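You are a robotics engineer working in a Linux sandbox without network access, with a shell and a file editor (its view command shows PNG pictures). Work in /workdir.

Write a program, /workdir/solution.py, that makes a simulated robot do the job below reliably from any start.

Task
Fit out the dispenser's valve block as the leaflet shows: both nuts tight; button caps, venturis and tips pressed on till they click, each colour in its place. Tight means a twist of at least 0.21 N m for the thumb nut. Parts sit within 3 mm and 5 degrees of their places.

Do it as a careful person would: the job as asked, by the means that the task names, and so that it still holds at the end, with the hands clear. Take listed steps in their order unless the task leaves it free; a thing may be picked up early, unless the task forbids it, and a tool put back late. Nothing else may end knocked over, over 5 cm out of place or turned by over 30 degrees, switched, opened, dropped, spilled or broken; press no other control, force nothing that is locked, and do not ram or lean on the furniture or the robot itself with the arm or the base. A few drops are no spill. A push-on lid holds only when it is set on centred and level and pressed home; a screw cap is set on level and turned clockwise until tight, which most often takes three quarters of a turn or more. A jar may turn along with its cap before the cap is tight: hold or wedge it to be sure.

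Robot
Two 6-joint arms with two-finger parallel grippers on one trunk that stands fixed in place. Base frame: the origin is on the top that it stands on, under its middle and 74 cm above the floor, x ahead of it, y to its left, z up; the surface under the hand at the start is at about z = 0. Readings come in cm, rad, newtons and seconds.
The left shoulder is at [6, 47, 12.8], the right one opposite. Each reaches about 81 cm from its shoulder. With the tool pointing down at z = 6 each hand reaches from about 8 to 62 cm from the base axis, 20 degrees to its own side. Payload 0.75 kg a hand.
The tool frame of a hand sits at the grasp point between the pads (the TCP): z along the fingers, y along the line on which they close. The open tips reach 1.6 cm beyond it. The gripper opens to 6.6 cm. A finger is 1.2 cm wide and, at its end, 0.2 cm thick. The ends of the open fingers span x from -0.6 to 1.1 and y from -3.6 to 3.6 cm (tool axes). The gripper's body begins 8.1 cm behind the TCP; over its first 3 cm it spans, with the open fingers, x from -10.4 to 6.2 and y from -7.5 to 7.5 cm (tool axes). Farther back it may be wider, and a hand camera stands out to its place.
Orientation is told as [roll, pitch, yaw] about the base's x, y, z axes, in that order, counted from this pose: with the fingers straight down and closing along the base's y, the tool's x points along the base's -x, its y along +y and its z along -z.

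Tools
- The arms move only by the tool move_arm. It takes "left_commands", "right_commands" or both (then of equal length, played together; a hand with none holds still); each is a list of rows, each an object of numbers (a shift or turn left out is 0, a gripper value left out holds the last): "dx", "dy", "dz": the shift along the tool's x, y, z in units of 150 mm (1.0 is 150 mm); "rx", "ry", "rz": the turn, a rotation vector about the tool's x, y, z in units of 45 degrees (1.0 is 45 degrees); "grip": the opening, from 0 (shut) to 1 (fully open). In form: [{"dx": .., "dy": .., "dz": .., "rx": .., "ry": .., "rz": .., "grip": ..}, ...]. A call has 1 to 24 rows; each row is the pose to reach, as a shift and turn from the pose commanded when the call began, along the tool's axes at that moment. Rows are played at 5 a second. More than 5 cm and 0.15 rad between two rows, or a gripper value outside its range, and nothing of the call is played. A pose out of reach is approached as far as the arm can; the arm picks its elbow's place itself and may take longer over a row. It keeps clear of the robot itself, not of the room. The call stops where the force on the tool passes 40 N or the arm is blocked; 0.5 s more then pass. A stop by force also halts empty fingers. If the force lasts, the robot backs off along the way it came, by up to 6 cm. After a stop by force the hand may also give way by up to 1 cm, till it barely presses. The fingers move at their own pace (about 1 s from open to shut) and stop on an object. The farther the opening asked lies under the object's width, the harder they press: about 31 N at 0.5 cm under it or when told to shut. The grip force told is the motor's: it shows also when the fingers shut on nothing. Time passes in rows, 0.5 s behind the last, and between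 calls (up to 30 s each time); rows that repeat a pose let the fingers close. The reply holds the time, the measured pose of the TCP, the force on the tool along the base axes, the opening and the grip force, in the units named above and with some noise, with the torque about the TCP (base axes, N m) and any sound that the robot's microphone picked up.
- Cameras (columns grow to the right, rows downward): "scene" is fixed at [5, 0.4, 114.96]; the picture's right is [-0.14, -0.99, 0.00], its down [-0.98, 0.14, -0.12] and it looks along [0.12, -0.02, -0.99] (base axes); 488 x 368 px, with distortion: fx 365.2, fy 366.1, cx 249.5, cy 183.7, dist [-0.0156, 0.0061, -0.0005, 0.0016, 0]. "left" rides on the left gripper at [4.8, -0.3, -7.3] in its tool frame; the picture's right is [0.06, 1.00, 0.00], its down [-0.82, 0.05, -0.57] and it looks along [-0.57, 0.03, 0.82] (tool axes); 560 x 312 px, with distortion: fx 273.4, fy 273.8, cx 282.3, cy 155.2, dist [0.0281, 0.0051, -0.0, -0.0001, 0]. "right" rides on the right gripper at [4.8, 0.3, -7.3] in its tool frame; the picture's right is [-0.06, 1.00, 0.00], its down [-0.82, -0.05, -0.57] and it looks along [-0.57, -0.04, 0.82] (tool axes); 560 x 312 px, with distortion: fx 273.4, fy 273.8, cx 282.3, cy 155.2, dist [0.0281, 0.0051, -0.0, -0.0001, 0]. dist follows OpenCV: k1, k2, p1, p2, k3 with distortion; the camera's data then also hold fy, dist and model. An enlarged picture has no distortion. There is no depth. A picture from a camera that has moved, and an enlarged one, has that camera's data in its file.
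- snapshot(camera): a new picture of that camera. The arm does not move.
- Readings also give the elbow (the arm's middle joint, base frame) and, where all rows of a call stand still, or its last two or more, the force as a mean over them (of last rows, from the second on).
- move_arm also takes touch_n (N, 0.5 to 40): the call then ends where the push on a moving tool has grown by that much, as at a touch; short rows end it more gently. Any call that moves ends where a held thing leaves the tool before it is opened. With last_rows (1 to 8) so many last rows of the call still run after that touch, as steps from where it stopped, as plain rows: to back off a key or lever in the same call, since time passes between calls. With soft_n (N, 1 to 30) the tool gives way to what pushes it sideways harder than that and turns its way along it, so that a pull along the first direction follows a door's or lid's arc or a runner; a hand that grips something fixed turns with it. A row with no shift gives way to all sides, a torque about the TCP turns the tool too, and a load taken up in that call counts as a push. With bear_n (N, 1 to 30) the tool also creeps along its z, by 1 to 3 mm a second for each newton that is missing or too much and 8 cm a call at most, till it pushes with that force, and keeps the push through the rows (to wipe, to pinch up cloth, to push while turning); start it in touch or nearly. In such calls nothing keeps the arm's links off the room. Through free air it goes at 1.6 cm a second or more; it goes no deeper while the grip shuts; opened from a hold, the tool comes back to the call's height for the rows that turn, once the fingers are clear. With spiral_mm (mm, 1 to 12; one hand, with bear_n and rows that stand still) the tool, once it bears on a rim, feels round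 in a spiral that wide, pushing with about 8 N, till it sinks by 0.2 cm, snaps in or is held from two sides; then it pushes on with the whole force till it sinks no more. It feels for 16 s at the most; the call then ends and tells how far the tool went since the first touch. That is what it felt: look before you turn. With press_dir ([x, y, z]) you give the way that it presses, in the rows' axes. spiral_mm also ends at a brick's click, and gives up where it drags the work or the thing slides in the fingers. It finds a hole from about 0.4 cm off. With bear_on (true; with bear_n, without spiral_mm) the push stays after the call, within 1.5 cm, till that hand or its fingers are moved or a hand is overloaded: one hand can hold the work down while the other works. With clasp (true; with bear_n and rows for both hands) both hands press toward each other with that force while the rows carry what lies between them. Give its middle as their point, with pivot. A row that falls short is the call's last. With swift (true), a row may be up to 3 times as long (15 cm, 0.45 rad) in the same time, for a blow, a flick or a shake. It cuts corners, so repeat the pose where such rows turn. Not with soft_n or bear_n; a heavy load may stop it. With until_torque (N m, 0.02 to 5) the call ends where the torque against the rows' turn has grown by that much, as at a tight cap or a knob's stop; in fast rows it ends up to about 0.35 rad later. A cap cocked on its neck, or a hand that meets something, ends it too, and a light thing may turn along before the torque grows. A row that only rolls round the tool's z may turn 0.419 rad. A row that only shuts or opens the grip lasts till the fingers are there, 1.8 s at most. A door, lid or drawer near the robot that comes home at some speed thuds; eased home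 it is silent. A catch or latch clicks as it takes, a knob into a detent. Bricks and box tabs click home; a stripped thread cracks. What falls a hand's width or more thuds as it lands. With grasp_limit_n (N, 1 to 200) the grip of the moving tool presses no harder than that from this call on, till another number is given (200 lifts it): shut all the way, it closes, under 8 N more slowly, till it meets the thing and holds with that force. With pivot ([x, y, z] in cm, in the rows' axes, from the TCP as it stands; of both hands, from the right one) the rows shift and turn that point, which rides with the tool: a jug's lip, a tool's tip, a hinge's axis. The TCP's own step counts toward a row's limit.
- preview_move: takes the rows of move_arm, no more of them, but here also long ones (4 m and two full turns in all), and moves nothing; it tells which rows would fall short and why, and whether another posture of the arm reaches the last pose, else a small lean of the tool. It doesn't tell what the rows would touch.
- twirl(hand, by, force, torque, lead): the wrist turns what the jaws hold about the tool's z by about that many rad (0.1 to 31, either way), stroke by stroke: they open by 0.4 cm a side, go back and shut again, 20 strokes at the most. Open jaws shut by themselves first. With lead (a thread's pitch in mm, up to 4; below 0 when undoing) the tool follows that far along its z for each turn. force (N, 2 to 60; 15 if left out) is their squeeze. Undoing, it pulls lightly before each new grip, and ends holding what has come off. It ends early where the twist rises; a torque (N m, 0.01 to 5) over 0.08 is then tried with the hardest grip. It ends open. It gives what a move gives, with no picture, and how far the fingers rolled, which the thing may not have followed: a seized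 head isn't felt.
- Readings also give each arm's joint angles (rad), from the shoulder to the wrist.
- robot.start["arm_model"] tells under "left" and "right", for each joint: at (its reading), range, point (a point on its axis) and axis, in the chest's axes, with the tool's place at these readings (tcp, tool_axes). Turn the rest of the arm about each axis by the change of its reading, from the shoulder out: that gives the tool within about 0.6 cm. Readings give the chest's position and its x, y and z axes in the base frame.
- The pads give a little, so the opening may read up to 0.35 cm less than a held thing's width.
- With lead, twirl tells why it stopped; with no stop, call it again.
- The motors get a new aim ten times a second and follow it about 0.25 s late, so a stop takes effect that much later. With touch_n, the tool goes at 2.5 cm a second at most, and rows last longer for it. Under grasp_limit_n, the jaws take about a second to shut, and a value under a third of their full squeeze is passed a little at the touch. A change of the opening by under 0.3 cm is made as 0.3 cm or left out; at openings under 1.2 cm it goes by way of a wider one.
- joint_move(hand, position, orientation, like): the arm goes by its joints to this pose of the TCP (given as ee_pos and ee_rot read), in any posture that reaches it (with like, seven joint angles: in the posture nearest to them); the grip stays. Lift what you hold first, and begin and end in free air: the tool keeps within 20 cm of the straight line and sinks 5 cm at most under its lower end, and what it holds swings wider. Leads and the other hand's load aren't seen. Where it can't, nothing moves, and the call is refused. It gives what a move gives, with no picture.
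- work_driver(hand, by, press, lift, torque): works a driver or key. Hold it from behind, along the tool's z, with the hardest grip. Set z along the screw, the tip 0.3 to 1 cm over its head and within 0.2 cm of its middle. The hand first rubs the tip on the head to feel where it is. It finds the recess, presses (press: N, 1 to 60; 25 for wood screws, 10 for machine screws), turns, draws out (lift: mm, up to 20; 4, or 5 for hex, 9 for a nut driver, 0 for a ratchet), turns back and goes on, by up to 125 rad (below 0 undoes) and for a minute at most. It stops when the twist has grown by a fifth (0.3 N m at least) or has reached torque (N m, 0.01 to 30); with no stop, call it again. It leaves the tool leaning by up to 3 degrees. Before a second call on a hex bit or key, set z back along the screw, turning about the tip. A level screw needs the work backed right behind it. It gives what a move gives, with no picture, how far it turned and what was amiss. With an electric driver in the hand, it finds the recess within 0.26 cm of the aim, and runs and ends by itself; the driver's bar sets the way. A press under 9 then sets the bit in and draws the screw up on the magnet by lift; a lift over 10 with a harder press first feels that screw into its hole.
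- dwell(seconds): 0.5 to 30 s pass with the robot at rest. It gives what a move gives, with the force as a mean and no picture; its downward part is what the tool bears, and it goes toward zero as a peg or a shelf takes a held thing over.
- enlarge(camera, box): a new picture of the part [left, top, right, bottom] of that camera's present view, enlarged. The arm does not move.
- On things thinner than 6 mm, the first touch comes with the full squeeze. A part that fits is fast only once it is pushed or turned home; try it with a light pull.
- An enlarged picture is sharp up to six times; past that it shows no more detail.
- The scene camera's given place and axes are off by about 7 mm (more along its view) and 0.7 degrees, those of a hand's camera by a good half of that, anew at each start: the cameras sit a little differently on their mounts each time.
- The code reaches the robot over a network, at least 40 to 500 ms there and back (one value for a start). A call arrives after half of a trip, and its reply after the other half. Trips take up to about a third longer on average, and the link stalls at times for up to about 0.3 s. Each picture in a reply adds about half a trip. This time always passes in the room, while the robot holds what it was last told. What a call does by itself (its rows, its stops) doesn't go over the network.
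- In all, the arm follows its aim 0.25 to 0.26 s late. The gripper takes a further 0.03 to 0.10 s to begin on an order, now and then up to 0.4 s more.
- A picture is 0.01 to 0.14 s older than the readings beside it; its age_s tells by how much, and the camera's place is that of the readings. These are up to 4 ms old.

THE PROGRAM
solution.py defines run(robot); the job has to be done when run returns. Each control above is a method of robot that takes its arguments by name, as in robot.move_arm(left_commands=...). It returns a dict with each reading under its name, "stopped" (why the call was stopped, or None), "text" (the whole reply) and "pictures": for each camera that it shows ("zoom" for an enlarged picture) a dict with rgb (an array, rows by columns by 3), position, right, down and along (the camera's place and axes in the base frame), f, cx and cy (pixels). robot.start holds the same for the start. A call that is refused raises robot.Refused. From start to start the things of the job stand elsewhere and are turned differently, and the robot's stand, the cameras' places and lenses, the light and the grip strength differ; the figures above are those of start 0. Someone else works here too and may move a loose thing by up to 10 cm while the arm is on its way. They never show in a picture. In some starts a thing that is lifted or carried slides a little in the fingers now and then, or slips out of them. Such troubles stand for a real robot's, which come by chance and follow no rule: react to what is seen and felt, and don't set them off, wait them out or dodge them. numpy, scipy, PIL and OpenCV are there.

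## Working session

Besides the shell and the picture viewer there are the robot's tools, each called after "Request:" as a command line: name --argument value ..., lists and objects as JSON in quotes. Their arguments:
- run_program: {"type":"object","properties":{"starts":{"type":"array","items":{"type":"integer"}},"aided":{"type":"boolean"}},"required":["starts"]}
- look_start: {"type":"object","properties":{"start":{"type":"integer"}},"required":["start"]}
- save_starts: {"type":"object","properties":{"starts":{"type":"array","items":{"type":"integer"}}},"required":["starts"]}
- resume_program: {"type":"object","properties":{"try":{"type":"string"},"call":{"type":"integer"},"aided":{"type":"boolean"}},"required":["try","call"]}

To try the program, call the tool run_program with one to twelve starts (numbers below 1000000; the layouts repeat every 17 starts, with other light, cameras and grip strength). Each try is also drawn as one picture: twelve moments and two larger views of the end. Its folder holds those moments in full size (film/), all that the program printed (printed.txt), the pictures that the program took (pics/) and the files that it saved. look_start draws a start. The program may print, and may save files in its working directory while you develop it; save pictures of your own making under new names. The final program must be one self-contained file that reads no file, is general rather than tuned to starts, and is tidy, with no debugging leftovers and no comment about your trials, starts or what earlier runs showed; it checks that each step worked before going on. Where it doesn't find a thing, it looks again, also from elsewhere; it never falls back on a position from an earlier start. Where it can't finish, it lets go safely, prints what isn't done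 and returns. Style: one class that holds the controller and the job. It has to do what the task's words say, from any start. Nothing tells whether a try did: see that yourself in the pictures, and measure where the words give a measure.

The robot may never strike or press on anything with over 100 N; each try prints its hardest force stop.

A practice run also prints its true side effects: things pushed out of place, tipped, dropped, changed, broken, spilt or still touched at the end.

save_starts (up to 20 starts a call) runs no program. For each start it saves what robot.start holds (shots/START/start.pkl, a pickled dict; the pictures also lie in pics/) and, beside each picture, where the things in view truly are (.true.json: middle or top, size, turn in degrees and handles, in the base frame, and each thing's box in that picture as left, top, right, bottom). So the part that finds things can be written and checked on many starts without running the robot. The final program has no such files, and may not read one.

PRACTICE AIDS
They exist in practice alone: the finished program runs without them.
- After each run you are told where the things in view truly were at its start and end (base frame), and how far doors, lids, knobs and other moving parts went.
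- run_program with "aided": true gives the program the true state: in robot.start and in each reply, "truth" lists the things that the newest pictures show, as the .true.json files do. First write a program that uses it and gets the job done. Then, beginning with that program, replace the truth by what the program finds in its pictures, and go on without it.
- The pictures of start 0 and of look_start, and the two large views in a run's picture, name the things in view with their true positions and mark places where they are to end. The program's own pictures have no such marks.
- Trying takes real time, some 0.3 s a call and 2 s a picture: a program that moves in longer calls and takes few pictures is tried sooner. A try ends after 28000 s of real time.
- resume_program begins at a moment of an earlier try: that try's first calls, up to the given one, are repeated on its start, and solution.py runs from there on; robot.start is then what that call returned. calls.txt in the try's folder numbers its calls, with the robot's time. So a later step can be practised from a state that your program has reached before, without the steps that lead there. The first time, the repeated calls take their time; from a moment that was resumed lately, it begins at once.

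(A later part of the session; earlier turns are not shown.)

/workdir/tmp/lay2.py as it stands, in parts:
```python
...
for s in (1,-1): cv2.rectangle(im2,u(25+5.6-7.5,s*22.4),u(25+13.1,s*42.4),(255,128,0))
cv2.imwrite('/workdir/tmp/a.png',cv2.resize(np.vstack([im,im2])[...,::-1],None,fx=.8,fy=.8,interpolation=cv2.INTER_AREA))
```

Request:
run_program --starts '[80,81,82,83,84,85,86,87,88,89,90,91]'

```text
start 80: the program ran to its end; ended at 1695 s after 1045 calls; force stops 0; side effects: none; picture: runs/041_start80/film.png
truly, at the start (base frame, cm): inlet strainer middle [14.6, 20.2, 1.4], turned 18.0 degrees; inlet strainer middle [12.9, 12.3, 1.4], turned -65.0 degrees; inlet strainer middle [45.1, 40.0, 1.4], turned -128.0 degrees; inlet strainer middle [56.9, 30.3, 1.4], turned 39.0 degrees; retaining plate middle [44.5, -6.5, 1.8], turned -90.0 degrees; venturi middle [30.2, 43.3, 1.2], turned -178.0 degrees; metering tip middle [33.1, -26.3, 0.8], turned 14.0 degrees; button cap middle [49.2, -48.4, 0.9], turned -114.0 degrees; venturi middle [56.1, 20.0, 1.2], turned -18.0 degrees; metering tip middle [52.2, -34.7, 0.8], turned -150.0 degrees; button cap middle [35.7, -36.5, 2.7], turned -70.0 degrees; venturi middle [23.5, 34.1, 1.2], turned 163.0 degrees; metering tip middle [48.4, -35.9, 0.7], turned -34.0 degrees; button cap middle [41.1, -42.4, 2.7], turned 65.0 degrees; venturi middle [17.6, 30.5, 1.2], turned -93.0 degrees; metering tip middle [21.4, -46.0, 0.7], turned -71.0 degrees
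truly, at the end (base frame, cm): inlet strainer middle [33.5, -16.4, 5.5], turned 157.0 degrees; inlet strainer middle [33.5, -3.2, 5.5], turned 68.0 degrees; retaining plate middle [32.1, -6.6, 7.3], turned -90.0 degrees; venturi middle [27.2, -9.8, 6.9], turned 44.0 degrees; metering tip middle [23.9, 3.4, 5.6], turned 89.0 degrees; button cap middle [30.8, 3.4, 8.8], turned -86.0 degrees; venturi middle [27.2, -3.2, 6.9], turned 102.0 degrees; metering tip middle [23.9, -3.2, 5.6], turned -12.0 degrees; button cap middle [30.8, -3.2, 8.8], turned -55.0 degrees; venturi middle [27.2, 3.4, 6.9], turned 14.0 degrees; metering tip middle [23.9, -9.8, 5.6], turned -19.0 degrees; button cap middle [30.8, -9.8, 8.8], turned 40.0 degrees; venturi middle [27.2, -16.4, 6.9], turned 31.0 degrees; metering tip middle [23.9, -16.4, 5.6], turned 137.0 degrees; button cap middle [30.8, -16.4, 8.8], turned -61.0 degrees; thumb nut middle [32.1, 8.1, 8.4], turned -92.0 degrees
The valve block is fitted out.

start 81: the program ran to its end; ended at 1635 s after 957 calls; force stops 0; side effects: none; picture: runs/041_start81/film.png
truly, at the start (base frame, cm): inlet strainer middle [14.9, 25.4, 1.4], turned -45.0 degrees; inlet strainer middle [17.9, 6.2, 1.4], turned 57.0 degrees; inlet strainer middle [21.6, 13.4, 1.4], turned -177.0 degrees; inlet strainer middle [11.8, 34.5, 1.4], turned -115.0 degrees; retaining plate middle [43.0, -8.3, 1.8], turned -89.0 degrees; venturi middle [17.2, 16.5, 1.2], turned 81.0 degrees; metering tip middle [23.9, -51.2, 0.7], turned -45.0 degrees; button cap middle [21.7, -26.9, 0.9], turned 123.0 degrees; venturi middle [54.6, 22.7, 1.1], turned 84.0 degrees; metering tip middle [48.1, -47.5, 0.7], turned -29.0 degrees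; button cap middle [28.5, -29.9, 2.7], turned -85.0 degrees; venturi middle [49.0, 12.4, 1.2], turned -27.0 degrees; metering tip middle [23.0, -47.5, 0.7], turned -169.0 degrees; button cap middle [32.7, -42.3, 2.7], turned -79.0 degrees; venturi middle [24.7, 24.6, 1.2], turned -55.0 degrees; metering tip middle [20.5, -21.7, 0.8], turned -120.0 degrees
truly, at the end (base frame, cm): retaining plate middle [32.2, -6.4, 7.3], turned -90.0 degrees; venturi middle [27.2, -9.8, 6.9], turned -162.0 degrees; metering tip middle [23.9, 3.4, 5.6], turned -111.0 degrees; button cap middle [30.8, 3.4, 8.8], turned 92.0 degrees; venturi middle [27.2, -3.2, 6.9], turned 42.0 degrees; metering tip middle [23.9, -3.2, 5.6], turned -108.0 degrees; button cap middle [30.8, -3.2, 8.8], turned -116.0 degrees; venturi middle [27.2, -16.4, 6.9], turned -137.0 degrees; metering tip middle [23.9, -9.8, 5.7], turned -31.0 degrees; button cap middle [30.8, -9.8, 8.8], turned -109.0 degrees; venturi middle [27.2, 3.4, 6.9], turned 62.0 degrees; metering tip middle [23.9, -16.4, 5.6], turned -11.0 degrees; button cap middle [30.8, -16.4, 8.8], turned -128.0 degrees; thumb nut middle [32.1, -21.1, 8.4], turned -99.0 degrees; thumb nut middle [32.1, 8.1, 8.4], turned -175.0 degrees; tip board middle [35.3, -37.1, 0.9], turned -93.0 degrees
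The valve block is fitted out.

start 82: the program ran to its end; ended at 1968 s after 1014 calls; force stops 0; side effects: none; picture: runs/041_start82/film.png
truly, at the start (base frame, cm): inlet strainer middle [33.9, 41.4, 1.4], turned 115.0 degrees; inlet strainer middle [55.2, 22.8, 1.4], turned 156.0 degrees; inlet strainer middle [40.5, 13.3, 1.4], turned -131.0 degrees; inlet strainer middle [47.7, 36.7, 1.4], turned -41.0 degrees; retaining plate middle [42.7, -8.8, 1.8], turned -90.0 degrees; venturi middle [18.4, 19.5, 1.2], turned 26.0 degrees; metering tip middle [51.7, -32.1, 0.7], turned -30.0 degrees; button cap middle [34.1, -40.7, 2.7], turned 4.0 degrees; venturi middle [52.5, 28.5, 1.2], turned -56.0 degrees; metering tip middle [22.6, -27.5, 0.7], turned -103.0 degrees; button cap middle [39.4, -52.2, 0.9], turned -149.0 degrees; venturi middle [16.4, 37.5, 1.2], turned 111.0 degrees; metering tip middle [35.7, -51.7, 0.8], turned 25.0 degrees; button cap middle [49.5, -37.8, 0.9], turned 126.0 degrees; venturi middle [47.7, 21.1, 1.2], turned -101.0 degrees; metering tip middle [23.2, -39.4, 0.7], turned -68.0 degrees
truly, at the end (base frame, cm): inlet strainer middle [33.5, -16.4, 5.5], turned 41.0 degrees; inlet strainer middle [33.5, -9.8, 5.5], turned -174.0 degrees; inlet strainer middle [33.5, 3.4, 5.5], turned -86.0 degrees; retaining plate middle [32.1, -6.5, 7.3], turned -90.0 degrees; venturi middle [27.2, -9.8, 6.9], turned 162.0 degrees; metering tip middle [23.9, 3.4, 5.6], turned 72.0 degrees; button cap middle [30.8, 3.4, 8.8], turned 34.0 degrees; venturi middle [27.2, -3.2, 6.9], turned -11.0 degrees; metering tip middle [23.9, -3.2, 5.7], turned -7.0 degrees; button cap middle [30.8, -3.2, 8.8], turned 152.0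 degrees; venturi middle [27.2, -16.4, 6.9], turned 70.0 degrees; metering tip middle [23.9, -9.8, 5.6], turned -92.0 degrees; button cap middle [30.8, -9.8, 8.8], turned -143.0 degrees; venturi middle [27.2, 3.4, 6.9], turned 46.0 degrees; metering tip middle [23.9, -16.4, 5.6], turned -47.0 degrees; button cap middle [30.8, -16.4, 8.8], turned -19.0 degrees
The valve block is fitted out.

start 83: the program ran to its end; ended at 1589 s after 966 calls; force stops 0; side effects: none; picture: runs/041_start83/film.png
truly, at the start (base frame, cm): inlet strainer middle [46.2, 31.0, 1.4], turned -72.0 degrees; inlet strainer middle [41.5, 48.6, 1.4], turned -16.0 degrees; inlet strainer middle [16.0, 36.3, 1.4], turned -163.0 degrees; inlet strainer middle [29.9, 47.7, 1.4], turned -11.0 degrees; retaining plate middle [43.3, -0.3, 1.8], turned -83.0 degrees; venturi middle [36.1, 42.4, 1.2], turned -174.0 degrees; metering tip middle [42.5, -49.3, 0.7], turned 3.0 degrees; button cap middle [25.6, -21.0, 0.9], turned -112.0 degrees; venturi middle [15.1, 24.4, 1.2], turned 31.0 degrees; metering tip middle [26.2, -31.8, 0.7], turned -125.0 degrees; button cap middle [37.3, -10.5, 0.9], turned 95.0 degrees; venturi middle [19.9, 16.9, 1.2], turned 83.0 degrees; metering tip middle [48.0, -22.4, 0.7], turned -137.0 degrees; button cap middle [40.0, -32.8, 2.7], turned -87.0 degrees; venturi middle [51.4, 33.4, 1.2], turned -82.0 degrees; metering tip middle [50.2, -28.7, 0.8], turned 51.0 degrees
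truly, at the end (base frame, cm): inlet strainer middle [33.5, 8.4, 5.5], turned 29.0 degrees; inlet strainer middle [33.5, -11.4, 5.5], turned -25.0 degrees; retaining plate middle [32.1, -1.4, 7.3], turned -90.0 degrees; venturi middle [27.2, -4.8, 6.9], turned 169.0 degrees; metering tip middle [23.9, 8.4, 5.7], turned -78.0 degrees; button cap middle [30.8, 8.4, 8.8], turned -82.0 degrees; venturi middle [27.2, 8.4, 6.9], turned -41.0 degrees; metering tip middle [23.9, 1.8, 5.6], turned -19.0 degrees; button cap middle [30.8, 1.8, 8.8], turned -78.0 degrees; venturi middle [27.2, 1.8, 6.9], turned 50.0 degrees; metering tip middle [23.9, -4.8, 5.6], turned -19.0 degrees; button cap middle [30.8, -4.8, 8.8], turned -116.0 degrees; venturi middle [27.2, -11.4, 6.9], turned 149.0 degrees; metering tip middle [23.9, -11.4, 5.6], turned -141.0 degrees; button cap middle [30.8, -11.4, 8.8], turned -112.0 degrees; thumb nut middle [32.1, 13.1, 8.4], turned 3.0 degrees
The valve block is fitted out.

start 84: the program ran to its end; ended at 1989 s after 1042 calls; force stops 0; side effects: none; picture: runs/041_start84/film.png
truly, at the start (base frame, cm): inlet strainer middle [35.9, 23.2, 1.4], turned 10.0 degrees; inlet strainer middle [51.6, 37.0, 1.4], turned -27.0 degrees; inlet strainer middle [19.2, 42.1, 1.4], turned -31.0 degrees; inlet strainer middle [22.5, 24.4, 1.4], turned -108.0 degrees; retaining plate middle [44.5, 3.5, 1.8], turned -90.0 degrees; venturi middle [53.1, 46.3, 1.2], turned 106.0 degrees; metering tip middle [36.1, -41.3, 0.8], turned 112.0 degrees; button cap middle [45.6, -39.8, 0.9], turned 105.0 degrees; venturi middle [13.9, 25.0, 1.2], turned 96.0 degrees; metering tip middle [38.5, -11.1, 0.8], turned -34.0 degrees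; button cap middle [22.7, -26.8, 0.9], turned -69.0 degrees; venturi middle [30.3, 50.1, 1.2], turned 119.0 degrees; metering tip middle [51.1, -31.2, 0.8], turned -22.0 degrees; button cap middle [24.3, -35.6, 0.9], turned -152.0 degrees; venturi middle [49.1, 28.8, 1.2], turned -123.0 degrees; metering tip middle [39.8, -15.9, 0.8], turned -5.0 degrees
truly, at the end (base frame, cm): inlet strainer middle [33.5, -6.4, 5.5], turned 100.0 degrees; retaining plate middle [32.2, 3.5, 7.3], turned -90.0 degrees; venturi middle [27.2, 0.2, 6.9], turned 15.0 degrees; metering tip middle [23.9, 13.4, 5.6], turned 117.0 degrees; button cap middle [30.8, 13.4, 8.8], turned 91.0 degrees; venturi middle [27.2, -6.4, 6.9], turned 36.0 degrees; metering tip middle [23.9, 6.8, 5.6], turned 29.0 degrees; button cap middle [30.8, 6.8, 8.8], turned 96.0 degrees; venturi middle [27.2, 13.4, 6.9], turned -1.0 degrees; metering tip middle [23.9, 0.2, 5.6], turned -93.0 degrees; button cap middle [30.8, 0.2, 8.8], turned -137.0 degrees; venturi middle [27.2, 6.8, 6.9], turned 35.0 degrees; metering tip middle [23.9, -6.4, 5.6], turned -33.0 degrees; button cap middle [30.8, -6.4, 8.8], turned 17.0 degrees; thumb nut middle [32.1, -11.1, 8.4], turned -83.0 degrees; thumb nut middle [32.1, 18.1, 8.4], turned -175.0 degrees
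The valve block is fitted out.

start 85: the program ran to its end; ended at 1604 s after 988 calls; force stops 0; side effects: none; picture: runs/041_start85/film.png
truly, at the start (base frame, cm): inlet strainer middle [12.5, 28.2, 1.4], turned -7.0 degrees; inlet strainer middle [45.1, 23.9, 1.4], turned -120.0 degrees; inlet strainer middle [18.3, 11.8, 1.4], turned -115.0 degrees; inlet strainer middle [23.0, 33.2, 1.4], turned 42.0 degrees; retaining plate middle [45.8, -5.1, 1.8], turned -91.0 degrees; venturi middle [38.1, 40.4, 1.2], turned 161.0 degrees; button cap middle [29.2, -43.4, 2.7], turned 95.0 degrees; venturi middle [35.3, 13.9, 1.2], turned 70.0 degrees; metering tip middle [39.7, -25.1, 0.8], turned -40.0 degrees; button cap middle [33.6, -27.2, 1.3], turned 36.0 degrees; venturi middle [52.6, 19.2, 1.2], turned -79.0 degrees; metering tip middle [23.8, -27.8, 0.8], turned -49.0 degrees; button cap middle [29.2, -52.3, 0.9], turned 156.0 degrees; venturi middle [60.8, 25.3, 1.2], turned 62.0 degrees; button cap middle [53.0, -36.2, 0.9], turned 149.0 degrees; thumb nut middle [37.3, -14.7, 0.8], turned 74.0 degrees
truly, at the end (base frame, cm): inlet strainer middle [33.5, -16.4, 5.5], turned -121.0 degrees; retaining plate middle [32.2, -6.5, 7.3], turned -90.0 degrees; venturi middle [27.2, 3.4, 6.9], turned 21.0 degrees; metering tip middle [23.9, 3.4, 5.6], turned 71.0 degrees; button cap middle [30.8, 3.4, 8.8], turned 109.0 degrees; venturi middle [27.2, -9.8, 6.9], turned 24.0 degrees; metering tip middle [23.9, -3.2, 5.6], turned -54.0 degrees; button cap middle [30.8, -3.2, 8.8], turned 83.0 degrees; venturi middle [27.2, -3.2, 6.9], turned 12.0 degrees; metering tip middle [23.9, -9.8, 5.6], turned -91.0 degrees; button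 cap middle [30.8, -9.8, 8.8], turned -54.0 degrees; venturi middle [27.2, -16.4, 6.9], turned 37.0 degrees; metering tip middle [23.9, -16.4, 5.6], turned -117.0 degrees; button cap middle [30.8, -16.4, 8.8], turned 88.0 degrees; thumb nut middle [32.1, 8.1, 8.4], turned -98.0 degrees; thumb nut middle [32.1, -21.1, 8.4], turned 95.0 degrees
The valve block is fitted out.

start 86: the program ran to its end; ended at 1753 s after 973 calls; force stops 0; side effects: none; picture: runs/041_start86/film.png
truly, at the start (base frame, cm): inlet strainer middle [35.1, 23.9, 1.4], turned -174.0 degrees; inlet strainer middle [49.8, 41.0, 1.4], turned -21.0 degrees; inlet strainer middle [22.8, 34.9, 1.4], turned 24.0 degrees; inlet strainer middle [45.1, 45.8, 1.4], turned 54.0 degrees; retaining plate middle [43.3, 3.9, 1.8], turned -85.0 degrees; venturi middle [24.7, 27.6, 1.2], turned -47.0 degrees; button cap middle [47.4, -38.3, 0.9], turned -60.0 degrees; venturi middle [21.2, 48.5, 1.2], turned 100.0 degrees; metering tip middle [52.3, -25.2, 0.8], turned 11.0 degrees; button cap middle [43.6, -26.9, 2.7], turned -105.0 degrees; venturi middle [49.5, 50.8, 1.2], turned 84.0 degrees; metering tip middle [35.4, -46.5, 0.8], turned -96.0 degrees; venturi middle [48.4, 28.9, 1.2], turned -41.0 degrees; metering tip middle [32.2, -45.3, 0.7], turned 13.0 degrees; button cap middle [43.3, -16.8, 0.9], turned 113.0 degrees; thumb nut middle [50.6, -12.8, 0.8], turned -105.0 degrees
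truly, at the end (base frame, cm): inlet strainer middle [33.5, 0.2, 5.5], turned -144.0 degrees; inlet strainer middle [33.5, -6.4, 5.5], turned 23.0 degrees; retaining plate middle [32.1, 3.6, 7.3], turned -90.0 degrees; venturi middle [27.2, 13.4, 6.9], turned -176.0 degrees; metering tip middle [23.9, 13.4, 5.6], turned -39.0 degrees; button cap middle [30.8, 13.4, 8.8], turned 180.0 degrees; venturi middle [27.2, -6.4, 6.9], turned 33.0 degrees; metering tip middle [23.9, 6.8, 5.6], turned -95.0 degrees; button cap middle [30.8, 6.8, 8.8], turned -150.0 degrees; venturi middle [27.2, 6.8, 6.9], turned 113.0 degrees; metering tip middle [23.9, 0.2, 5.6], turned -2.0 degrees; button cap middle [30.8, 0.2, 8.8], turned -92.0 degrees; venturi middle [27.2, 0.2, 6.9], turned 146.0 degrees; metering tip middle [23.9, -6.4, 5.6], turned -34.0 degrees; button cap middle [30.8, -6.4, 8.8], turned -171.0 degrees; thumb nut middle [32.1, -11.1, 8.4], turned 140.0 degrees
The valve block is fitted out.

start 87: the program ran to its end; ended at 1595 s after 999 calls; force stops 0; side effects: none; picture: runs/041_start87/film.png
truly, at the start (base frame, cm): inlet strainer middle [20.0, 24.1, 1.4], turned 80.0 degrees; inlet strainer middle [16.8, 32.8, 1.4], turned -110.0 degrees; inlet strainer middle [25.8, 43.6, 1.4], turned 122.0 degrees; inlet strainer middle [38.0, 17.9, 1.4], turned 5.0 degrees; retaining plate middle [44.5, 3.5, 1.8], turned -90.0 degrees; venturi middle [50.7, 19.5, 1.2], turned -149.0 degrees; metering tip middle [49.3, -32.8, 0.7], turned 30.0 degrees; button cap middle [36.9, -15.9, 0.9], turned -108.0 degrees; venturi middle [27.4, 35.8, 1.2], turned 170.0 degrees; metering tip middle [25.0, -36.1, 0.7], turned -72.0 degrees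; button cap middle [36.6, -46.5, 0.9], turned 38.0 degrees; venturi middle [49.9, 28.7, 1.2], turned -135.0 degrees; metering tip middle [53.4, -23.7, 0.7], turned -22.0 degrees; button cap middle [49.0, -22.4, 0.9], turned -132.0 degrees; venturi middle [59.9, 31.7, 1.2], turned 43.0 degrees; metering tip middle [49.6, -9.7, 0.7], turned -15.0 degrees
truly, at the end (base frame, cm): inlet strainer middle [33.5, 0.2, 5.5], turned 53.0 degrees; retaining plate middle [32.0, 3.6, 7.3], turned -90.0 degrees; venturi middle [27.2, 13.4, 6.9], turned 41.0 degrees; metering tip middle [23.9, 13.4, 5.6], turned -84.0 degrees; button cap middle [30.8, 13.4, 8.8], turned -93.0 degrees; venturi middle [27.2, -6.4, 6.9], turned -165.0 degrees; metering tip middle [23.9, 6.8, 5.6], turned 57.0 degrees; button cap middle [30.8, 6.8, 8.8], turned 20.0 degrees; venturi middle [27.2, 0.2, 6.9], turned 15.0 degrees; metering tip middle [23.9, 0.2, 5.6], turned -23.0 degrees; button cap middle [30.8, 0.2, 8.8], turned -129.0 degrees; venturi middle [27.2, 6.8, 6.9], turned 25.0 degrees; metering tip middle [23.9, -6.4, 5.6], turned -101.0 degrees; button cap middle [30.8, -6.4, 8.8], turned -54.0 degrees; thumb nut middle [32.1, 18.1, 8.4], turned 95.0 degrees; thumb nut middle [32.1, -11.1, 8.4], turned 66.0 degrees
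The valve block is fitted out.

start 88: the program ran to its end; ended at 2061 s after 1070 calls; force stops 0; side effects: none; picture: runs/041_start88/film.png
truly, at the start (base frame, cm): inlet strainer middle [28.3, 46.0, 1.4], turned -28.0 degrees; inlet strainer middle [45.2, 32.4, 1.4], turned -33.0 degrees; inlet strainer middle [33.6, 13.2, 1.4], turned -168.0 degrees; inlet strainer middle [23.3, 17.7, 1.4], turned 47.0 degrees; retaining plate middle [44.5, -6.5, 1.8], turned -90.0 degrees; venturi middle [45.5, 45.2, 1.2], turned -110.0 degrees; button cap middle [26.4, -44.2, 0.9], turned -78.0 degrees; venturi middle [55.1, 22.4, 1.2], turned 40.0 degrees; metering tip middle [37.7, -7.6, 0.7], turned -140.0 degrees; button cap middle [40.8, -54.6, 0.9], turned -90.0 degrees; venturi middle [16.1, 28.1, 1.2], turned 120.0 degrees; metering tip middle [35.9, -53.0, 0.8], turned -78.0 degrees; button cap middle [29.5, -54.0, 0.9], turned -39.0 degrees; venturi middle [15.0, 36.2, 1.2], turned -156.0 degrees; metering tip middle [24.5, -27.9, 0.7], turned -71.0 degrees; thumb nut middle [32.9, -30.5, 2.6], turned 85.0 degrees
truly, at the end (base frame, cm): inlet strainer middle [33.5, -16.4, 5.5], turned 148.0 degrees; retaining plate middle [32.2, -6.6, 7.3], turned -90.0 degrees; venturi middle [27.2, -3.2, 6.9], turned 136.0 degrees; metering tip middle [23.9, 3.4, 5.6], turned -31.0 degrees; button cap middle [30.8, 3.4, 8.8], turned -167.0 degrees; venturi middle [27.2, -16.4, 6.9], turned -178.0 degrees; metering tip middle [23.9, -3.2, 5.6], turned 34.0 degrees; button cap middle [30.8, -3.2, 8.8], turned -28.0 degrees; venturi middle [27.2, -9.8, 6.9], turned 74.0 degrees; metering tip middle [23.9, -9.8, 5.6], turned -9.0 degrees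; button cap middle [30.8, -9.8, 8.8], turned 82.0 degrees; venturi middle [27.2, 3.4, 6.9], turned 121.0 degrees; metering tip middle [24.0, -16.4, 5.6], turned -161.0 degrees; button cap middle [30.8, -16.4, 8.8], turned -163.0 degrees; thumb nut middle [32.1, -21.1, 8.4], turned 4.0 degrees; thumb nut middle [32.1, 8.1, 8.4], turned -54.0 degrees
The valve block is fitted out.

start 89: the program ran to its end; ended at 1699 s after 1050 calls; force stops 0; side effects: none; picture: runs/041_start89/film.png
truly, at the start (base frame, cm): inlet strainer middle [46.6, 30.6, 1.4], turned 136.0 degrees; inlet strainer middle [22.8, 20.6, 1.4], turned 104.0 degrees; inlet strainer middle [48.3, 16.9, 1.4], turned 81.0 degrees; inlet strainer middle [22.9, 28.4, 1.4], turned 3.0 degrees; retaining plate middle [45.4, -11.2, 1.8], turned -91.0 degrees; venturi middle [35.4, 42.4, 1.2], turned -39.0 degrees; metering tip middle [38.4, -23.6, 0.8], turned 104.0 degrees; button cap middle [49.6, -22.7, 0.9], turned 13.0 degrees; venturi middle [18.0, 14.8, 1.2], turned 78.0 degrees; metering tip middle [21.5, -36.3, 0.8], turned 158.0 degrees; button cap middle [27.7, -52.7, 0.9], turned -170.0 degrees; venturi middle [16.2, 33.2, 1.2], turned 23.0 degrees; metering tip middle [46.7, -34.0, 0.8], turned 80.0 degrees; button cap middle [29.8, -35.1, 2.7], turned 0.0 degrees; venturi middle [27.0, 24.2, 1.2], turned 85.0 degrees; metering tip middle [36.5, -54.1, 0.7], turned -7.0 degrees
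truly, at the end (base frame, cm): inlet strainer middle [33.5, -16.3, 5.5], turned -113.0 degrees; retaining plate middle [32.1, -6.5, 7.3], turned -90.0 degrees; venturi middle [27.2, -16.4, 6.9], turned 165.0 degrees; metering tip middle [23.9, 3.4, 5.6], turned 93.0 degrees; button cap middle [30.8, 3.4, 8.8], turned 88.0 degrees; venturi middle [27.2, 3.4, 6.9], turned 120.0 degrees; metering tip middle [23.9, -3.2, 5.6], turned -153.0 degrees; button cap middle [30.8, -3.2, 8.8], turned -141.0 degrees; venturi middle [27.2, -3.2, 6.9], turned 31.0 degrees; metering tip middle [23.9, -9.8, 5.6], turned -45.0 degrees; button cap middle [30.8, -9.8, 8.8], turned 43.0 degrees; venturi middle [27.2, -9.8, 6.9], turned 12.0 degrees; metering tip middle [23.9, -16.4, 5.6], turned 147.0 degrees; button cap middle [30.8, -16.4, 8.8], turned 97.0 degrees; thumb nut middle [32.1, 8.1, 8.4], turned 173.0 degrees; thumb nut middle [32.1, -21.1, 8.4], turned -85.0 degrees
The valve block is fitted out.

start 90: the program ran to its end; ended at 1716 s after 1023 calls; force stops 0; side effects: none; picture: runs/041_start90/film.png
truly, at the start (base frame, cm): inlet strainer middle [45.8, 50.3, 1.4], turned 110.0 degrees; inlet strainer middle [50.3, 17.5, 1.4], turned 7.0 degrees; inlet strainer middle [20.0, 28.8, 1.4], turned -25.0 degrees; inlet strainer middle [55.7, 29.7, 1.4], turned -95.0 degrees; retaining plate middle [44.5, 3.5, 1.8], turned -90.0 degrees; venturi middle [23.7, 49.6, 1.2], turned 135.0 degrees; metering tip middle [39.8, -44.7, 0.7], turned -70.0 degrees; button cap middle [49.3, -23.7, 0.9], turned 99.0 degrees; venturi middle [45.8, 26.8, 1.2], turned -176.0 degrees; button cap middle [25.4, -20.5, 0.9], turned -142.0 degrees; venturi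 middle [41.2, 22.5, 1.2], turned 76.0 degrees; metering tip middle [45.9, -35.9, 0.8], turned 169.0 degrees; button cap middle [39.8, -14.1, 0.9], turned -148.0 degrees; venturi middle [51.3, 35.9, 1.2], turned 73.0 degrees; metering tip middle [46.3, -39.6, 0.7], turned -1.0 degrees; button cap middle [50.6, -1.4, 0.9], turned -151.0 degrees
truly, at the end (base frame, cm): inlet strainer middle [33.5, 13.4, 5.5], turned 156.0 degrees; inlet strainer middle [33.5, 0.2, 5.5], turned -22.0 degrees; inlet strainer middle [33.5, 6.8, 5.5], turned -20.0 degrees; retaining plate middle [32.1, 3.5, 7.3], turned -90.0 degrees; venturi middle [27.2, 13.4, 6.9], turned -16.0 degrees; metering tip middle [23.9, 13.4, 5.6], turned -99.0 degrees; button cap middle [30.8, 13.4, 8.8], turned 115.0 degrees; venturi middle [27.2, -6.4, 6.9], turned -164.0 degrees; metering tip middle [23.9, 6.8, 5.6], turned -48.0 degrees; button cap middle [30.8, 6.8, 8.8], turned -143.0 degrees; venturi middle [27.2, 6.8, 6.9], turned -13.0 degrees; metering tip middle [23.9, 0.2, 5.6], turned 35.0 degrees; button cap middle [30.8, 0.2, 8.8], turned -147.0 degrees; venturi middle [27.2, 0.2, 6.9], turned 44.0 degrees; metering tip middle [23.9, -6.4, 5.7], turned -4.0 degrees; button cap middle [30.8, -6.4, 8.8], turned -60.0 degrees
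The valve block is fitted out.

start 91: the program ran to its end; ended at 1904 s after 1021 calls; force stops 0; side effects: none; picture: runs/041_start91/film.png
truly, at the start (base frame, cm): inlet strainer middle [16.5, 38.4, 1.4], turned -18.0 degrees; inlet strainer middle [41.9, 28.4, 1.4], turned 167.0 degrees; inlet strainer middle [34.7, 12.3, 1.4], turned -51.0 degrees; inlet strainer middle [35.4, 18.4, 1.4], turned 154.0 degrees; retaining plate middle [42.1, -1.9, 1.8], turned -95.0 degrees; venturi middle [29.5, 19.5, 1.2], turned -9.0 degrees; venturi middle [40.3, 22.9, 1.2], turned 163.0 degrees; metering tip middle [32.3, 7.4, 0.8], turned -165.0 degrees; button cap middle [42.7, -42.7, 0.9], turned 25.0 degrees; venturi middle [9.2, 28.6, 1.2], turned -171.0 degrees; metering tip middle [43.0, -26.7, 0.8], turned -75.0 degrees; button cap middle [19.5, -26.9, 0.9], turned 16.0 degrees; venturi middle [48.8, 25.0, 1.2], turned 55.0 degrees; metering tip middle [32.6, -17.1, 0.8], turned -47.0 degrees; button cap middle [31.5, -26.7, 2.7], turned 62.0 degrees; thumb nut middle [21.7, -36.7, 0.8], turned -80.0 degrees
truly, at the end (base frame, cm): inlet strainer middle [28.5, -4.8, 5.5], turned -117.0 degrees; inlet strainer middle [28.5, 1.8, 5.5], turned -110.0 degrees; inlet strainer middle [28.5, 8.4, 5.5], turned -160.0 degrees; retaining plate middle [27.1, -1.5, 7.3], turned -90.0 degrees; venturi middle [22.2, -4.8, 6.9], turned 16.0 degrees; metering tip middle [18.9, 8.4, 5.6], turned 19.0 degrees; button cap middle [25.8, 8.4, 8.8], turned 28.0 degrees; venturi middle [22.2, -11.4, 6.9], turned 13.0 degrees; metering tip middle [18.9, 1.8, 5.6], turned 1.0 degrees; button cap middle [25.8, 1.8, 8.8], turned -20.0 degrees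; venturi middle [22.2, 8.4, 6.9], turned 90.0 degrees; metering tip middle [18.9, -4.8, 5.7], turned -168.0 degrees; button cap middle [25.8, -4.8, 8.8], turned 16.0 degrees; venturi middle [22.2, 1.8, 6.9], turned -34.0 degrees; metering tip middle [18.9, -11.4, 5.7], turned -101.0 degrees; button cap middle [25.8, -11.4, 8.8], turned 61.0 degrees
The valve block is fitted out.
```

```bash
cd /workdir; ls runs/041_start80 runs/041_start80/film; cat runs/041_start80/printed.txt | head; python -c "
from PIL import Image; import glob
for f in sorted(glob.glob('runs/041_start80/film/*'))+['runs/041_start80/film.png']: print(f, Image.open(f).size)"
```

```text
runs/041_start80:
calls.txt
film
film.png
pics
printed.txt
solution.py

runs/041_start80/film:
00_0s.png
01_49s.png
02_102s.png
03_153s.png
04_258s.png
05_402s.png
06_618s.png
07_809s.png
08_997s.png
09_1165s.png
10_1434s.png
11_1695s.png
The valve block is fitted out.
runs/041_start80/film/00_0s.png (640, 400)
runs/041_start80/film/01_49s.png (640, 400)
runs/041_start80/film/02_102s.png (640, 400)
runs/041_start80/film/03_153s.png (640, 400)
runs/041_start80/film/04_258s.png (640, 400)
runs/041_start80/film/05_402s.png (640, 400)
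runs/041_start80/film/06_618s.png (640, 400)
runs/041_start80/film/07_809s.png (640, 400)
runs/041_start80/film/08_997s.png (640, 400)
runs/041_start80/film/09_1165s.png (640, 400)
runs/041_start80/film/10_1434s.png (640, 400)
runs/041_start80/film/11_1695s.png (640, 400)
runs/041_start80/film.png (1280, 1000)
```

View /workdir/runs/041_start88/film.png

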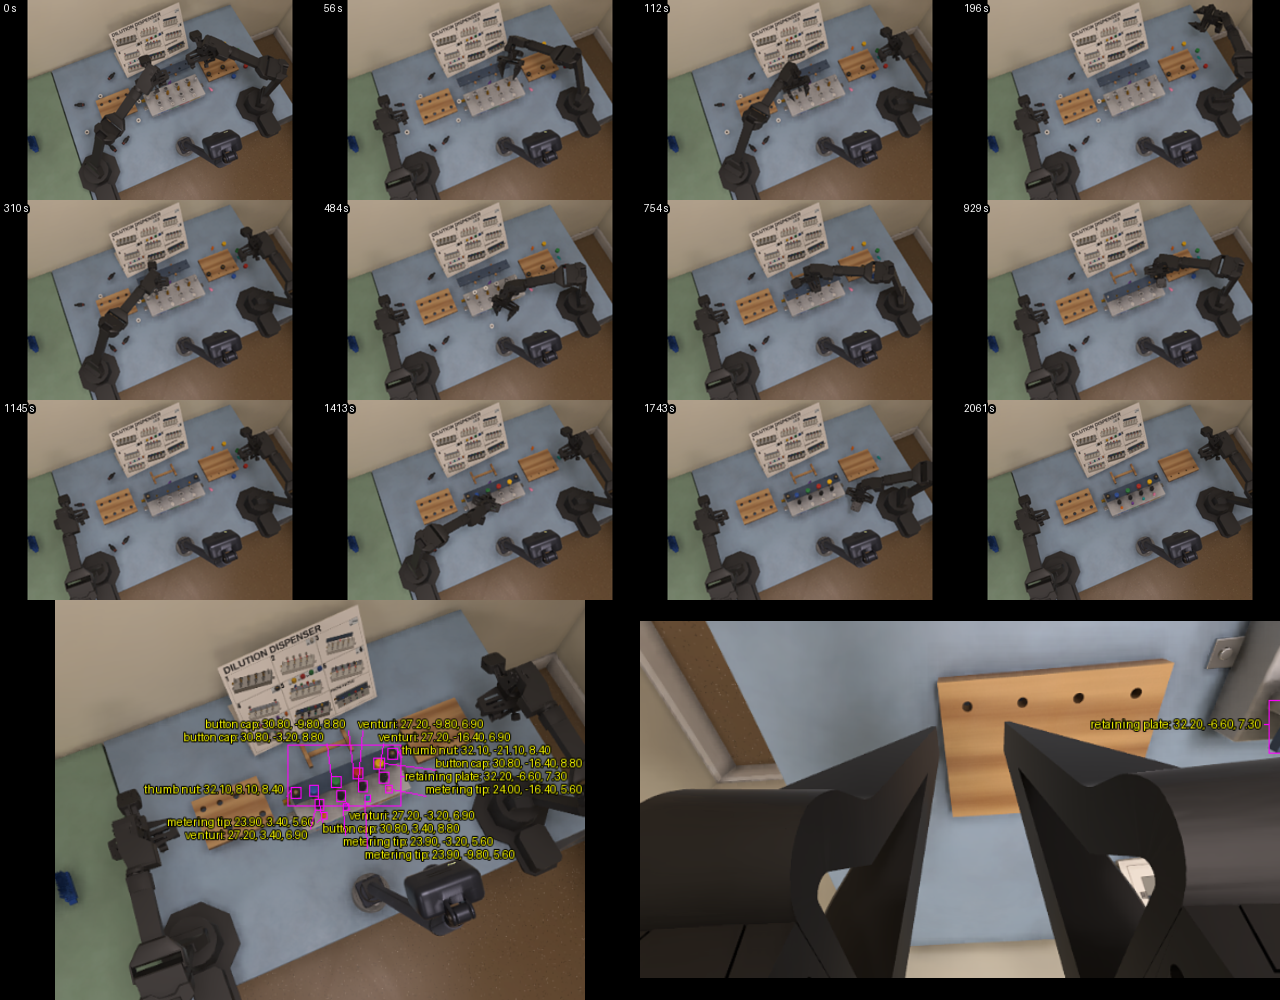

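```bash
cd /workdir && ls runs/041_start80/pics | tail -6; cat > tmp/ends.py <<'E'
"""python tmp/ends.py RUNGLOB : last film frame of each run, cropped round the block"""
import sys,glob,cv2,numpy as np
T=[]
for d in sorted(glob.glob('/workdir/runs/'+sys.argv[1])):
    im=cv2.imread(sorted(glob.glob(d+'/film/*'))[-1]); first=cv2.imread(sorted(glob.glob(d+'/film/*'))[0])
    h=cv2.cvtColor(im,cv2.COLOR_BGR2HSV); m=((h[...,0]>55)&(h[...,0]<80)&(h[...,1]>120)&(np.abs(im.astype(int)-first).max(2)>25))
    ys,xs=np.nonzero(m); x,y=(int(np.median(xs))+10,int(np.median(ys))+8) if len(xs) else (320,200)
    x=np.clip(x,80,560); y=np.clip(y,50,350)
    c=cv2.resize(im[y-50:y+50,x-80:x+80],None,fx=2.6,fy=2.6,interpolation=cv2.INTER_CUBIC); cv2.putText(c,d.split('start')[1],(4,18),0,0.6,(0,255,255),2); T.append(c)
while len(T)%3: T.append(T[0]*0)
cv2.imwrite('/workdir/tmp/a.png',np.vstack([np.hstack(T[i:i+3]) for i in range(0,len(T),3)]))
E
python tmp/ends.py '041_*'
```

```text
992_zoom.json
992_zoom.png
993_zoom.json
993_zoom.png
999_zoom.json
999_zoom.png
```

View /workdir/tmp/a.png

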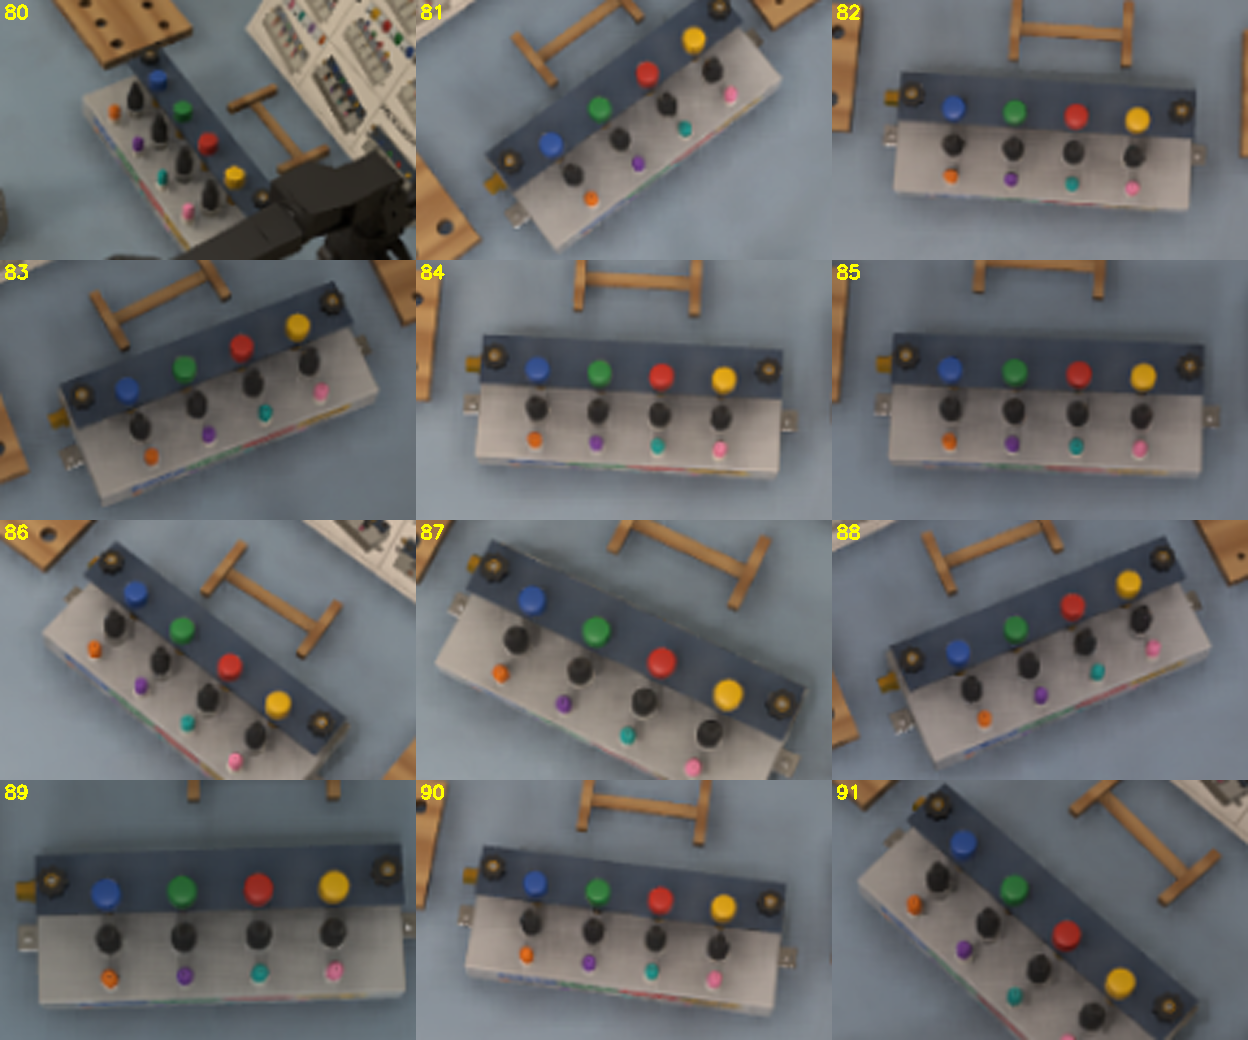

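```bash
cd /workdir && sed -n '1,12p' runs/041_start80/calls.txt | cut -c1-250; grep -n -i 'torque' runs/041_start80/calls.txt | cut -c1-260 | head -30; cat runs/041_*/calls.txt | sed 's/[-0-9.]\+/N/g' | cut -c1-120 | sort | uniq -c | sort -rn | head -30
```

```text
1 1.4 s move_arm
2 2.2 s joint_move
3 5.6 s move_arm
4 7.0 s move_arm
5 7.8 s joint_move
6 12.4 s move_arm
7 12.5 s enlarge
8 15.8 s move_arm
9 15.9 s enlarge
10 18.9 s move_arm
11 19.0 s enlarge
12 21.2 s move_arm
   8085 N N s move_arm
   4009 N N s enlarge
     54 N N s joint_move
```

```bash
cd /workdir && for d in runs/040_*; do echo $d $(grep -E 'roll 0.8' $d/log.txt | sed 's/  */ /g' | awk '{print $5, $(NF-1), "|"}'); done; grep -h -E 'roll|torque grew' runs/040_start79/log.txt | cut -c1-200 | head -40
```

```text
runs/040_start46 True -0.03 | True -0.1 |
runs/040_start48 True -0.01 | True -0.05 |
runs/040_start68 True -0.05 | True -0.04 |
runs/040_start69 True -0.07 | True -0.09 |
runs/040_start71 True -0.08 | True -0.05 |
runs/040_start73 True -0.13 | True -0.05 |
runs/040_start74 True -0.09 | True -0.08 |
runs/040_start75 True -0.04 | True -0.01 |
runs/040_start76 True -0.04 | True -0.01 |
runs/040_start77 True -0.03 | True -0.13 |
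runs/040_start78 True -0.06 | True -0.08 |
runs/040_start79 True -0.1 | True 0.01 |
[273 525]  roll 4.7 False [ 31.67 -21.22  10.23] [0.9, 0.8, 1.8] 0.03 2.51
[277 540]  roll 4.7 False [ 31.66 -21.19  10.09] [1.8, 1.6, 0.0] 0.05 2.51
[281 554]  roll 4.7 False [ 31.66 -21.23  10.03] [1.3, 2.2, -0.4] -0.01 2.51
[286 569]  roll 4.7 False [ 31.68 -21.21  10.  ] [0.5, 0.9, 0.7] 0.02 2.51
[290 583]  roll 4.7 False [ 31.67 -21.23   9.95] [-0.1, 1.0, 0.0] 0.02 2.51
[294 597]  roll 4.7 False [ 31.65 -21.15   9.86] [2.0, 3.5, 0.0] 0.02 2.51
[298 612]  roll 4.7 False [ 31.67 -21.16   9.77] [-0.1, 1.6, 3.6] 0.0 2.51
[302 626]  roll 4.7 False [ 31.66 -21.2    9.68] [0.9, 1.3, 0.1] 0.05 2.51
[306 633] TEXT move_arm stopped in row 4 (right hand): the torque grew by the amount asked; the commanded pose is now the measured one stopped in row 4 (right hand): the torque grew by the amount aske
[306 633]  roll 4.7 True [ 31.66 -21.19   9.67] [1.6, 1.8, 1.3] -0.17 2.51
[311 645] TEXT move_arm stopped in row 9 (right hand): the torque grew by the amount asked; the commanded pose is now the measured one stopped in row 9 (right hand): the torque grew by the amount aske
[311 645]  roll 0.8 True [ 31.35 -21.21   9.51] [1.9, 1.2, 0.6] -0.1 2.51
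[378 755]  roll 4.7 False [31.95  8.01 10.25] [-2.2, 2.1, -0.4] -0.01 2.51
[382 767]  roll 4.7 False [31.99  8.02 10.2 ] [0.8, -1.9, 0.6] -0.01 2.51
[386 779]  roll 4.7 False [32.    8.03 10.12] [0.6, -0.1, 0.0] 0.02 2.51
[390 791]  roll 4.7 False [32.01  8.05 10.04] [-0.5, -0.2, 0.3] 0.04 2.51
[394 802]  roll 4.7 False [32.01  8.03  9.91] [1.0, -1.3, -0.2] 0.06 2.51
[398 814]  roll 4.7 False [32.    8.04  9.81] [0.3, -1.8, 0.1] 0.0 2.51
[402 826]  roll 4.7 False [31.95  8.02  9.72] [-0.3, -0.4, 0.3] 0.03 2.51
[406 838]  roll 4.7 False [31.97  8.03  9.6 ] [0.6, 0.2, -0.1] 0.09 2.51
[410 845] TEXT move_arm stopped in row 3 (left hand): the torque grew by the amount asked; the commanded pose is now the measured one stopped in row 3 (left hand): the torque grew by the amount asked;
[410 845]  roll 4.7 True [31.98  8.01  9.6 ] [2.0, -0.6, 0.1] -0.21 2.51
[417 860] TEXT move_arm stopped in row 7 (left hand): the torque grew by the amount asked; the commanded pose is now the measured one stopped in row 7 (left hand): the torque grew by the amount asked;
[417 860]  roll 0.8 True [32.1   8.42  9.6 ] [1.0, -0.9, 1.6] 0.01 2.51
```

```bash
cd /workdir && cat tmp/lay.py; cat dev/tools.py; grep -h 'learn left' runs/04*/log.txt runs/03[3479]*/log.txt | sed 's/.*\] \[/[/' | awk '{$1=$1};1' | tr -d '[]' | awk '{printf "%.0f %.0f %.2f\n",$1,$2,$6}' | sort | uniq -c
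```

```text
import sys; sys.path.insert(0,'/workdir/dev')
from tools import *
def layout(n):
    T={}
    for f in glob.glob(f'/workdir/shots/{n}/pics/*.true.json'):
        d=json.load(open(f)); d=d if isinstance(d,list) else d.get('things',d)
        for t in d: T[(t['name'],tuple(t['centre']))]=t
    return list(T.values())
if __name__=='__main__':
    import collections
    for n in range(17):
        L=layout(n); print(n,len(L),dict(collections.Counter(t['name'].split()[-1] for t in L)))
    print(L[0]); print([t for t in L if 'block' in t['name']])
import sys,pickle,glob,time,json
sys.path.insert(0,'/workdir/dev')
from sol import *
np.set_printoptions(linewidth=200,suppress=True,precision=3)
def sheet(ims,cols,name='/workdir/tmp/a.png',size=None,labels=None):
    size=size or (ims[0].shape[1],ims[0].shape[0]); ims=[cv2.resize(np.ascontiguousarray(i),size,interpolation=cv2.INTER_AREA if i.shape[1]>size[0] else cv2.INTER_CUBIC) for i in ims]
    for k,i in enumerate(ims):
        if labels: cv2.putText(i,str(labels[k]),(3,14),0,0.45,(0,0,0),3); cv2.putText(i,str(labels[k]),(3,14),0,0.45,(255,255,0),1)
    ims+=[ims[0]*0]*(-len(ims)%cols)
    cv2.imwrite(name,np.vstack([np.hstack(ims[i:i+cols]) for i in range(0,len(ims),cols)])[...,::-1])
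def load(p): return pickle.load(open(sorted(glob.glob('/workdir/runs/'+p))[-1],'rb'))
def bare(offset=None,mount=None):
    s=Fitter.__new__(Fitter); s.offset=offset or {h:np.zeros(6) for h in SIDE}; s.mount=mount; s.sightings=[]; s.parts=[]; s.fixtures=[]; return s
def overlay(shot,items,z=1,mask=True):
    im=cv2.resize(shot.rgb,None,fx=z,fy=z,interpolation=cv2.INTER_CUBIC).copy()
    if mask: cv2.drawContours(im,[((c+.5)*z).astype(int) for c in cv2.findContours(shot.free.astype(np.uint8),cv2.RETR_LIST,cv2.CHAIN_APPROX_NONE)[0]],-1,(255,0,255),1)
    for form,T in items:
        for u in Fitter.edges(shot,form,T)[1]:
            u=((u+.5)*z-.5).round().astype(int); im[u[1]:u[1]+1+(z>1),u[0]:u[0]+1+(z>1)]=(0,255,0)
    return im
def revive(p):
    d=load(p); s=Fitter.__new__(Fitter); s.__dict__.update(vars(d)); return s
def mosaic(s,shots,level=0,corner=(-10,-75),size=(475,750),cell=0.2):
    best=np.zeros(size[::-1]); out=np.zeros(size[::-1]+(3,),np.uint8); X,Y=np.meshgrid(np.arange(size[0])*cell+corner[0],np.arange(size[1])*cell+corner[1])
    for sh in shots:
        s.develop(sh); e=sh.camera[:3,3]; w=(s.from_above(sh,sh.free,corner,size,cell,level)>0.99)*e[2]/np.sqrt((X-e[0])**2+(Y-e[1])**2+e[2]**2)
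        m=w>best; best[m]=w[m]; out[m]=s.from_above(sh,sh.rgb,corner,size,cell,level)[m]
    return np.ascontiguousarray(out.transpose(1,0,2)[::-1,::-1])
def crop(sh,u,r): return cv2.getRectSubPix(sh.rgb,(2*r,2*r),tuple(map(float,u)))
def closeups(sts=(0,2,3,6,7,11,15)):
    C={}
    for st in sts:
        s=revive(f'014_start{st}/D.pkl')
        for sh in s.shots:
            if isinstance(sh.tag,tuple) and sh.f>400:
                s.develop(sh); C.setdefault(sh.tag[0],[]).append((st,sh,project(sh,sh.tag[1][None])[0]))
    return C
def parfit(s,make,par,items,free,scales=(4,3,2,1.5,1,1),spread=(1,1,.5,.05,.05,.05),verbose=True):
    """items: list of [shots, frame, others]; joint GN over shared params and per-item poses."""
    par=dict(par)
    for sc in scales:
        form=make(par); H=np.eye(len(free))*4; g=np.zeros(len(free)); scs=[]
        for it in items:
            f=s.fit(it[0],form,it[1],spread,scales=(sc,sc),others=it[2]); it[1]=f.frame; scs.append(f.score); rows=[]
            for sh in it[0]:
                P,U,N=s.edges(sh,form,f.frame,it[2])
                if not len(P): continue
                eye=apply(inverse(f.frame),[sh.camera[:3,3]])[0]; step=5*norm(eye)/sh.f
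                L=apply(f.frame,outline(form,eye,step)[0]); idx=np.argmin(norm(P[:,None]-L[None]),1)
                cols=[]
                for k in free:
                    L2=outline(make({**par,k:par[k]+1e-6}),eye,step)[0]
                    if len(L2)!=len(L): cols.append(0*idx); continue
                    cols.append(((project(sh,apply(f.frame,L2)[idx])-U)*N).sum(1)/1e-6)
                for j in range(6):
                    d=np.zeros(6); d[j]=1e-6; A=pose(f.frame[:3,3]); cols.append(((project(sh,apply(A@pose(d[:3],d[3:])@inverse(A),P))-U)*N).sum(1)/1e-6)
                o,w=s.nearest_edge(sh,U,N,sc); rows.append(np.c_[np.transpose(cols),o,w/(1+(o/sc)**2)**2])
            if not rows: continue
            R=np.vstack(rows); J,o,w=R[:,:-2],R[:,-2],R[:,-1]; A=J.T@(J*w[:,None]); b=J.T@(w*o); n=len(free)
            K=A[:n,n:]@np.linalg.inv(A[n:,n:]+np.diag(1/np.square(spread))); H+=A[:n,:n]-K@A[n:,:n]; g+=b[:n]-K@b[n:]
        for k,d in zip(free,np.linalg.solve(H,g)): par[k]+=float(d)
    if verbose: print({k:round(v,3) for k,v in par.items()},'score',np.round(np.percentile(scs,[0,50,100]),2))
    return par
def recal(s):
    s.sightings=[]
    for sh in s.shots:
        if sh.tag=='cal':
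            s.develop(sh); f=s.fit([sh],BLOCK,s.block,(3,3,3,.1,.1,.1),scales=(3,2,1.5,1,1))
            if f.score>.65: s.note(sh,f)
    s.calibrate()
    for sh in s.shots: s.develop(sh)
    return s
_load=load
def load(p):
    d=_load(p)
    for sh in getattr(d,'shots',[]):
        if hasattr(sh,'jpg'): sh.rgb=np.ascontiguousarray(cv2.imdecode(sh.jpg,1)[...,::-1])
    return d
def show(p,lo,hi,cols=4,size=(420,234),every=1):
    s=revive(p+'/D.pkl') if isinstance(p,str) else p
    S=[sh for sh in s.shots if lo<=sh.call<=hi][::every]; sheet([sh.rgb for sh in S],cols,size=size,labels=[f'{sh.call} {sh.tag}' for sh in S])
if __name__=='__main__': show(sys.argv[1],*map(int,sys.argv[2:4]),every=int(sys.argv[4]) if sys.argv[4:] else 1)
      2 21 -6 0.00
      3 26 -2 -0.01
      3 30 -1 0.01
      4 30 -6 0.00
      2 30 -7 -0.01
      4 30 4 0.00
      1 30 4 0.01
      7 31 -6 0.00
      8 31 -6 0.01
      6 31 -7 -0.01
      3 31 3 0.00
      3 31 4 0.00
      3 31 4 0.01
      4 32 -7 -0.01
```

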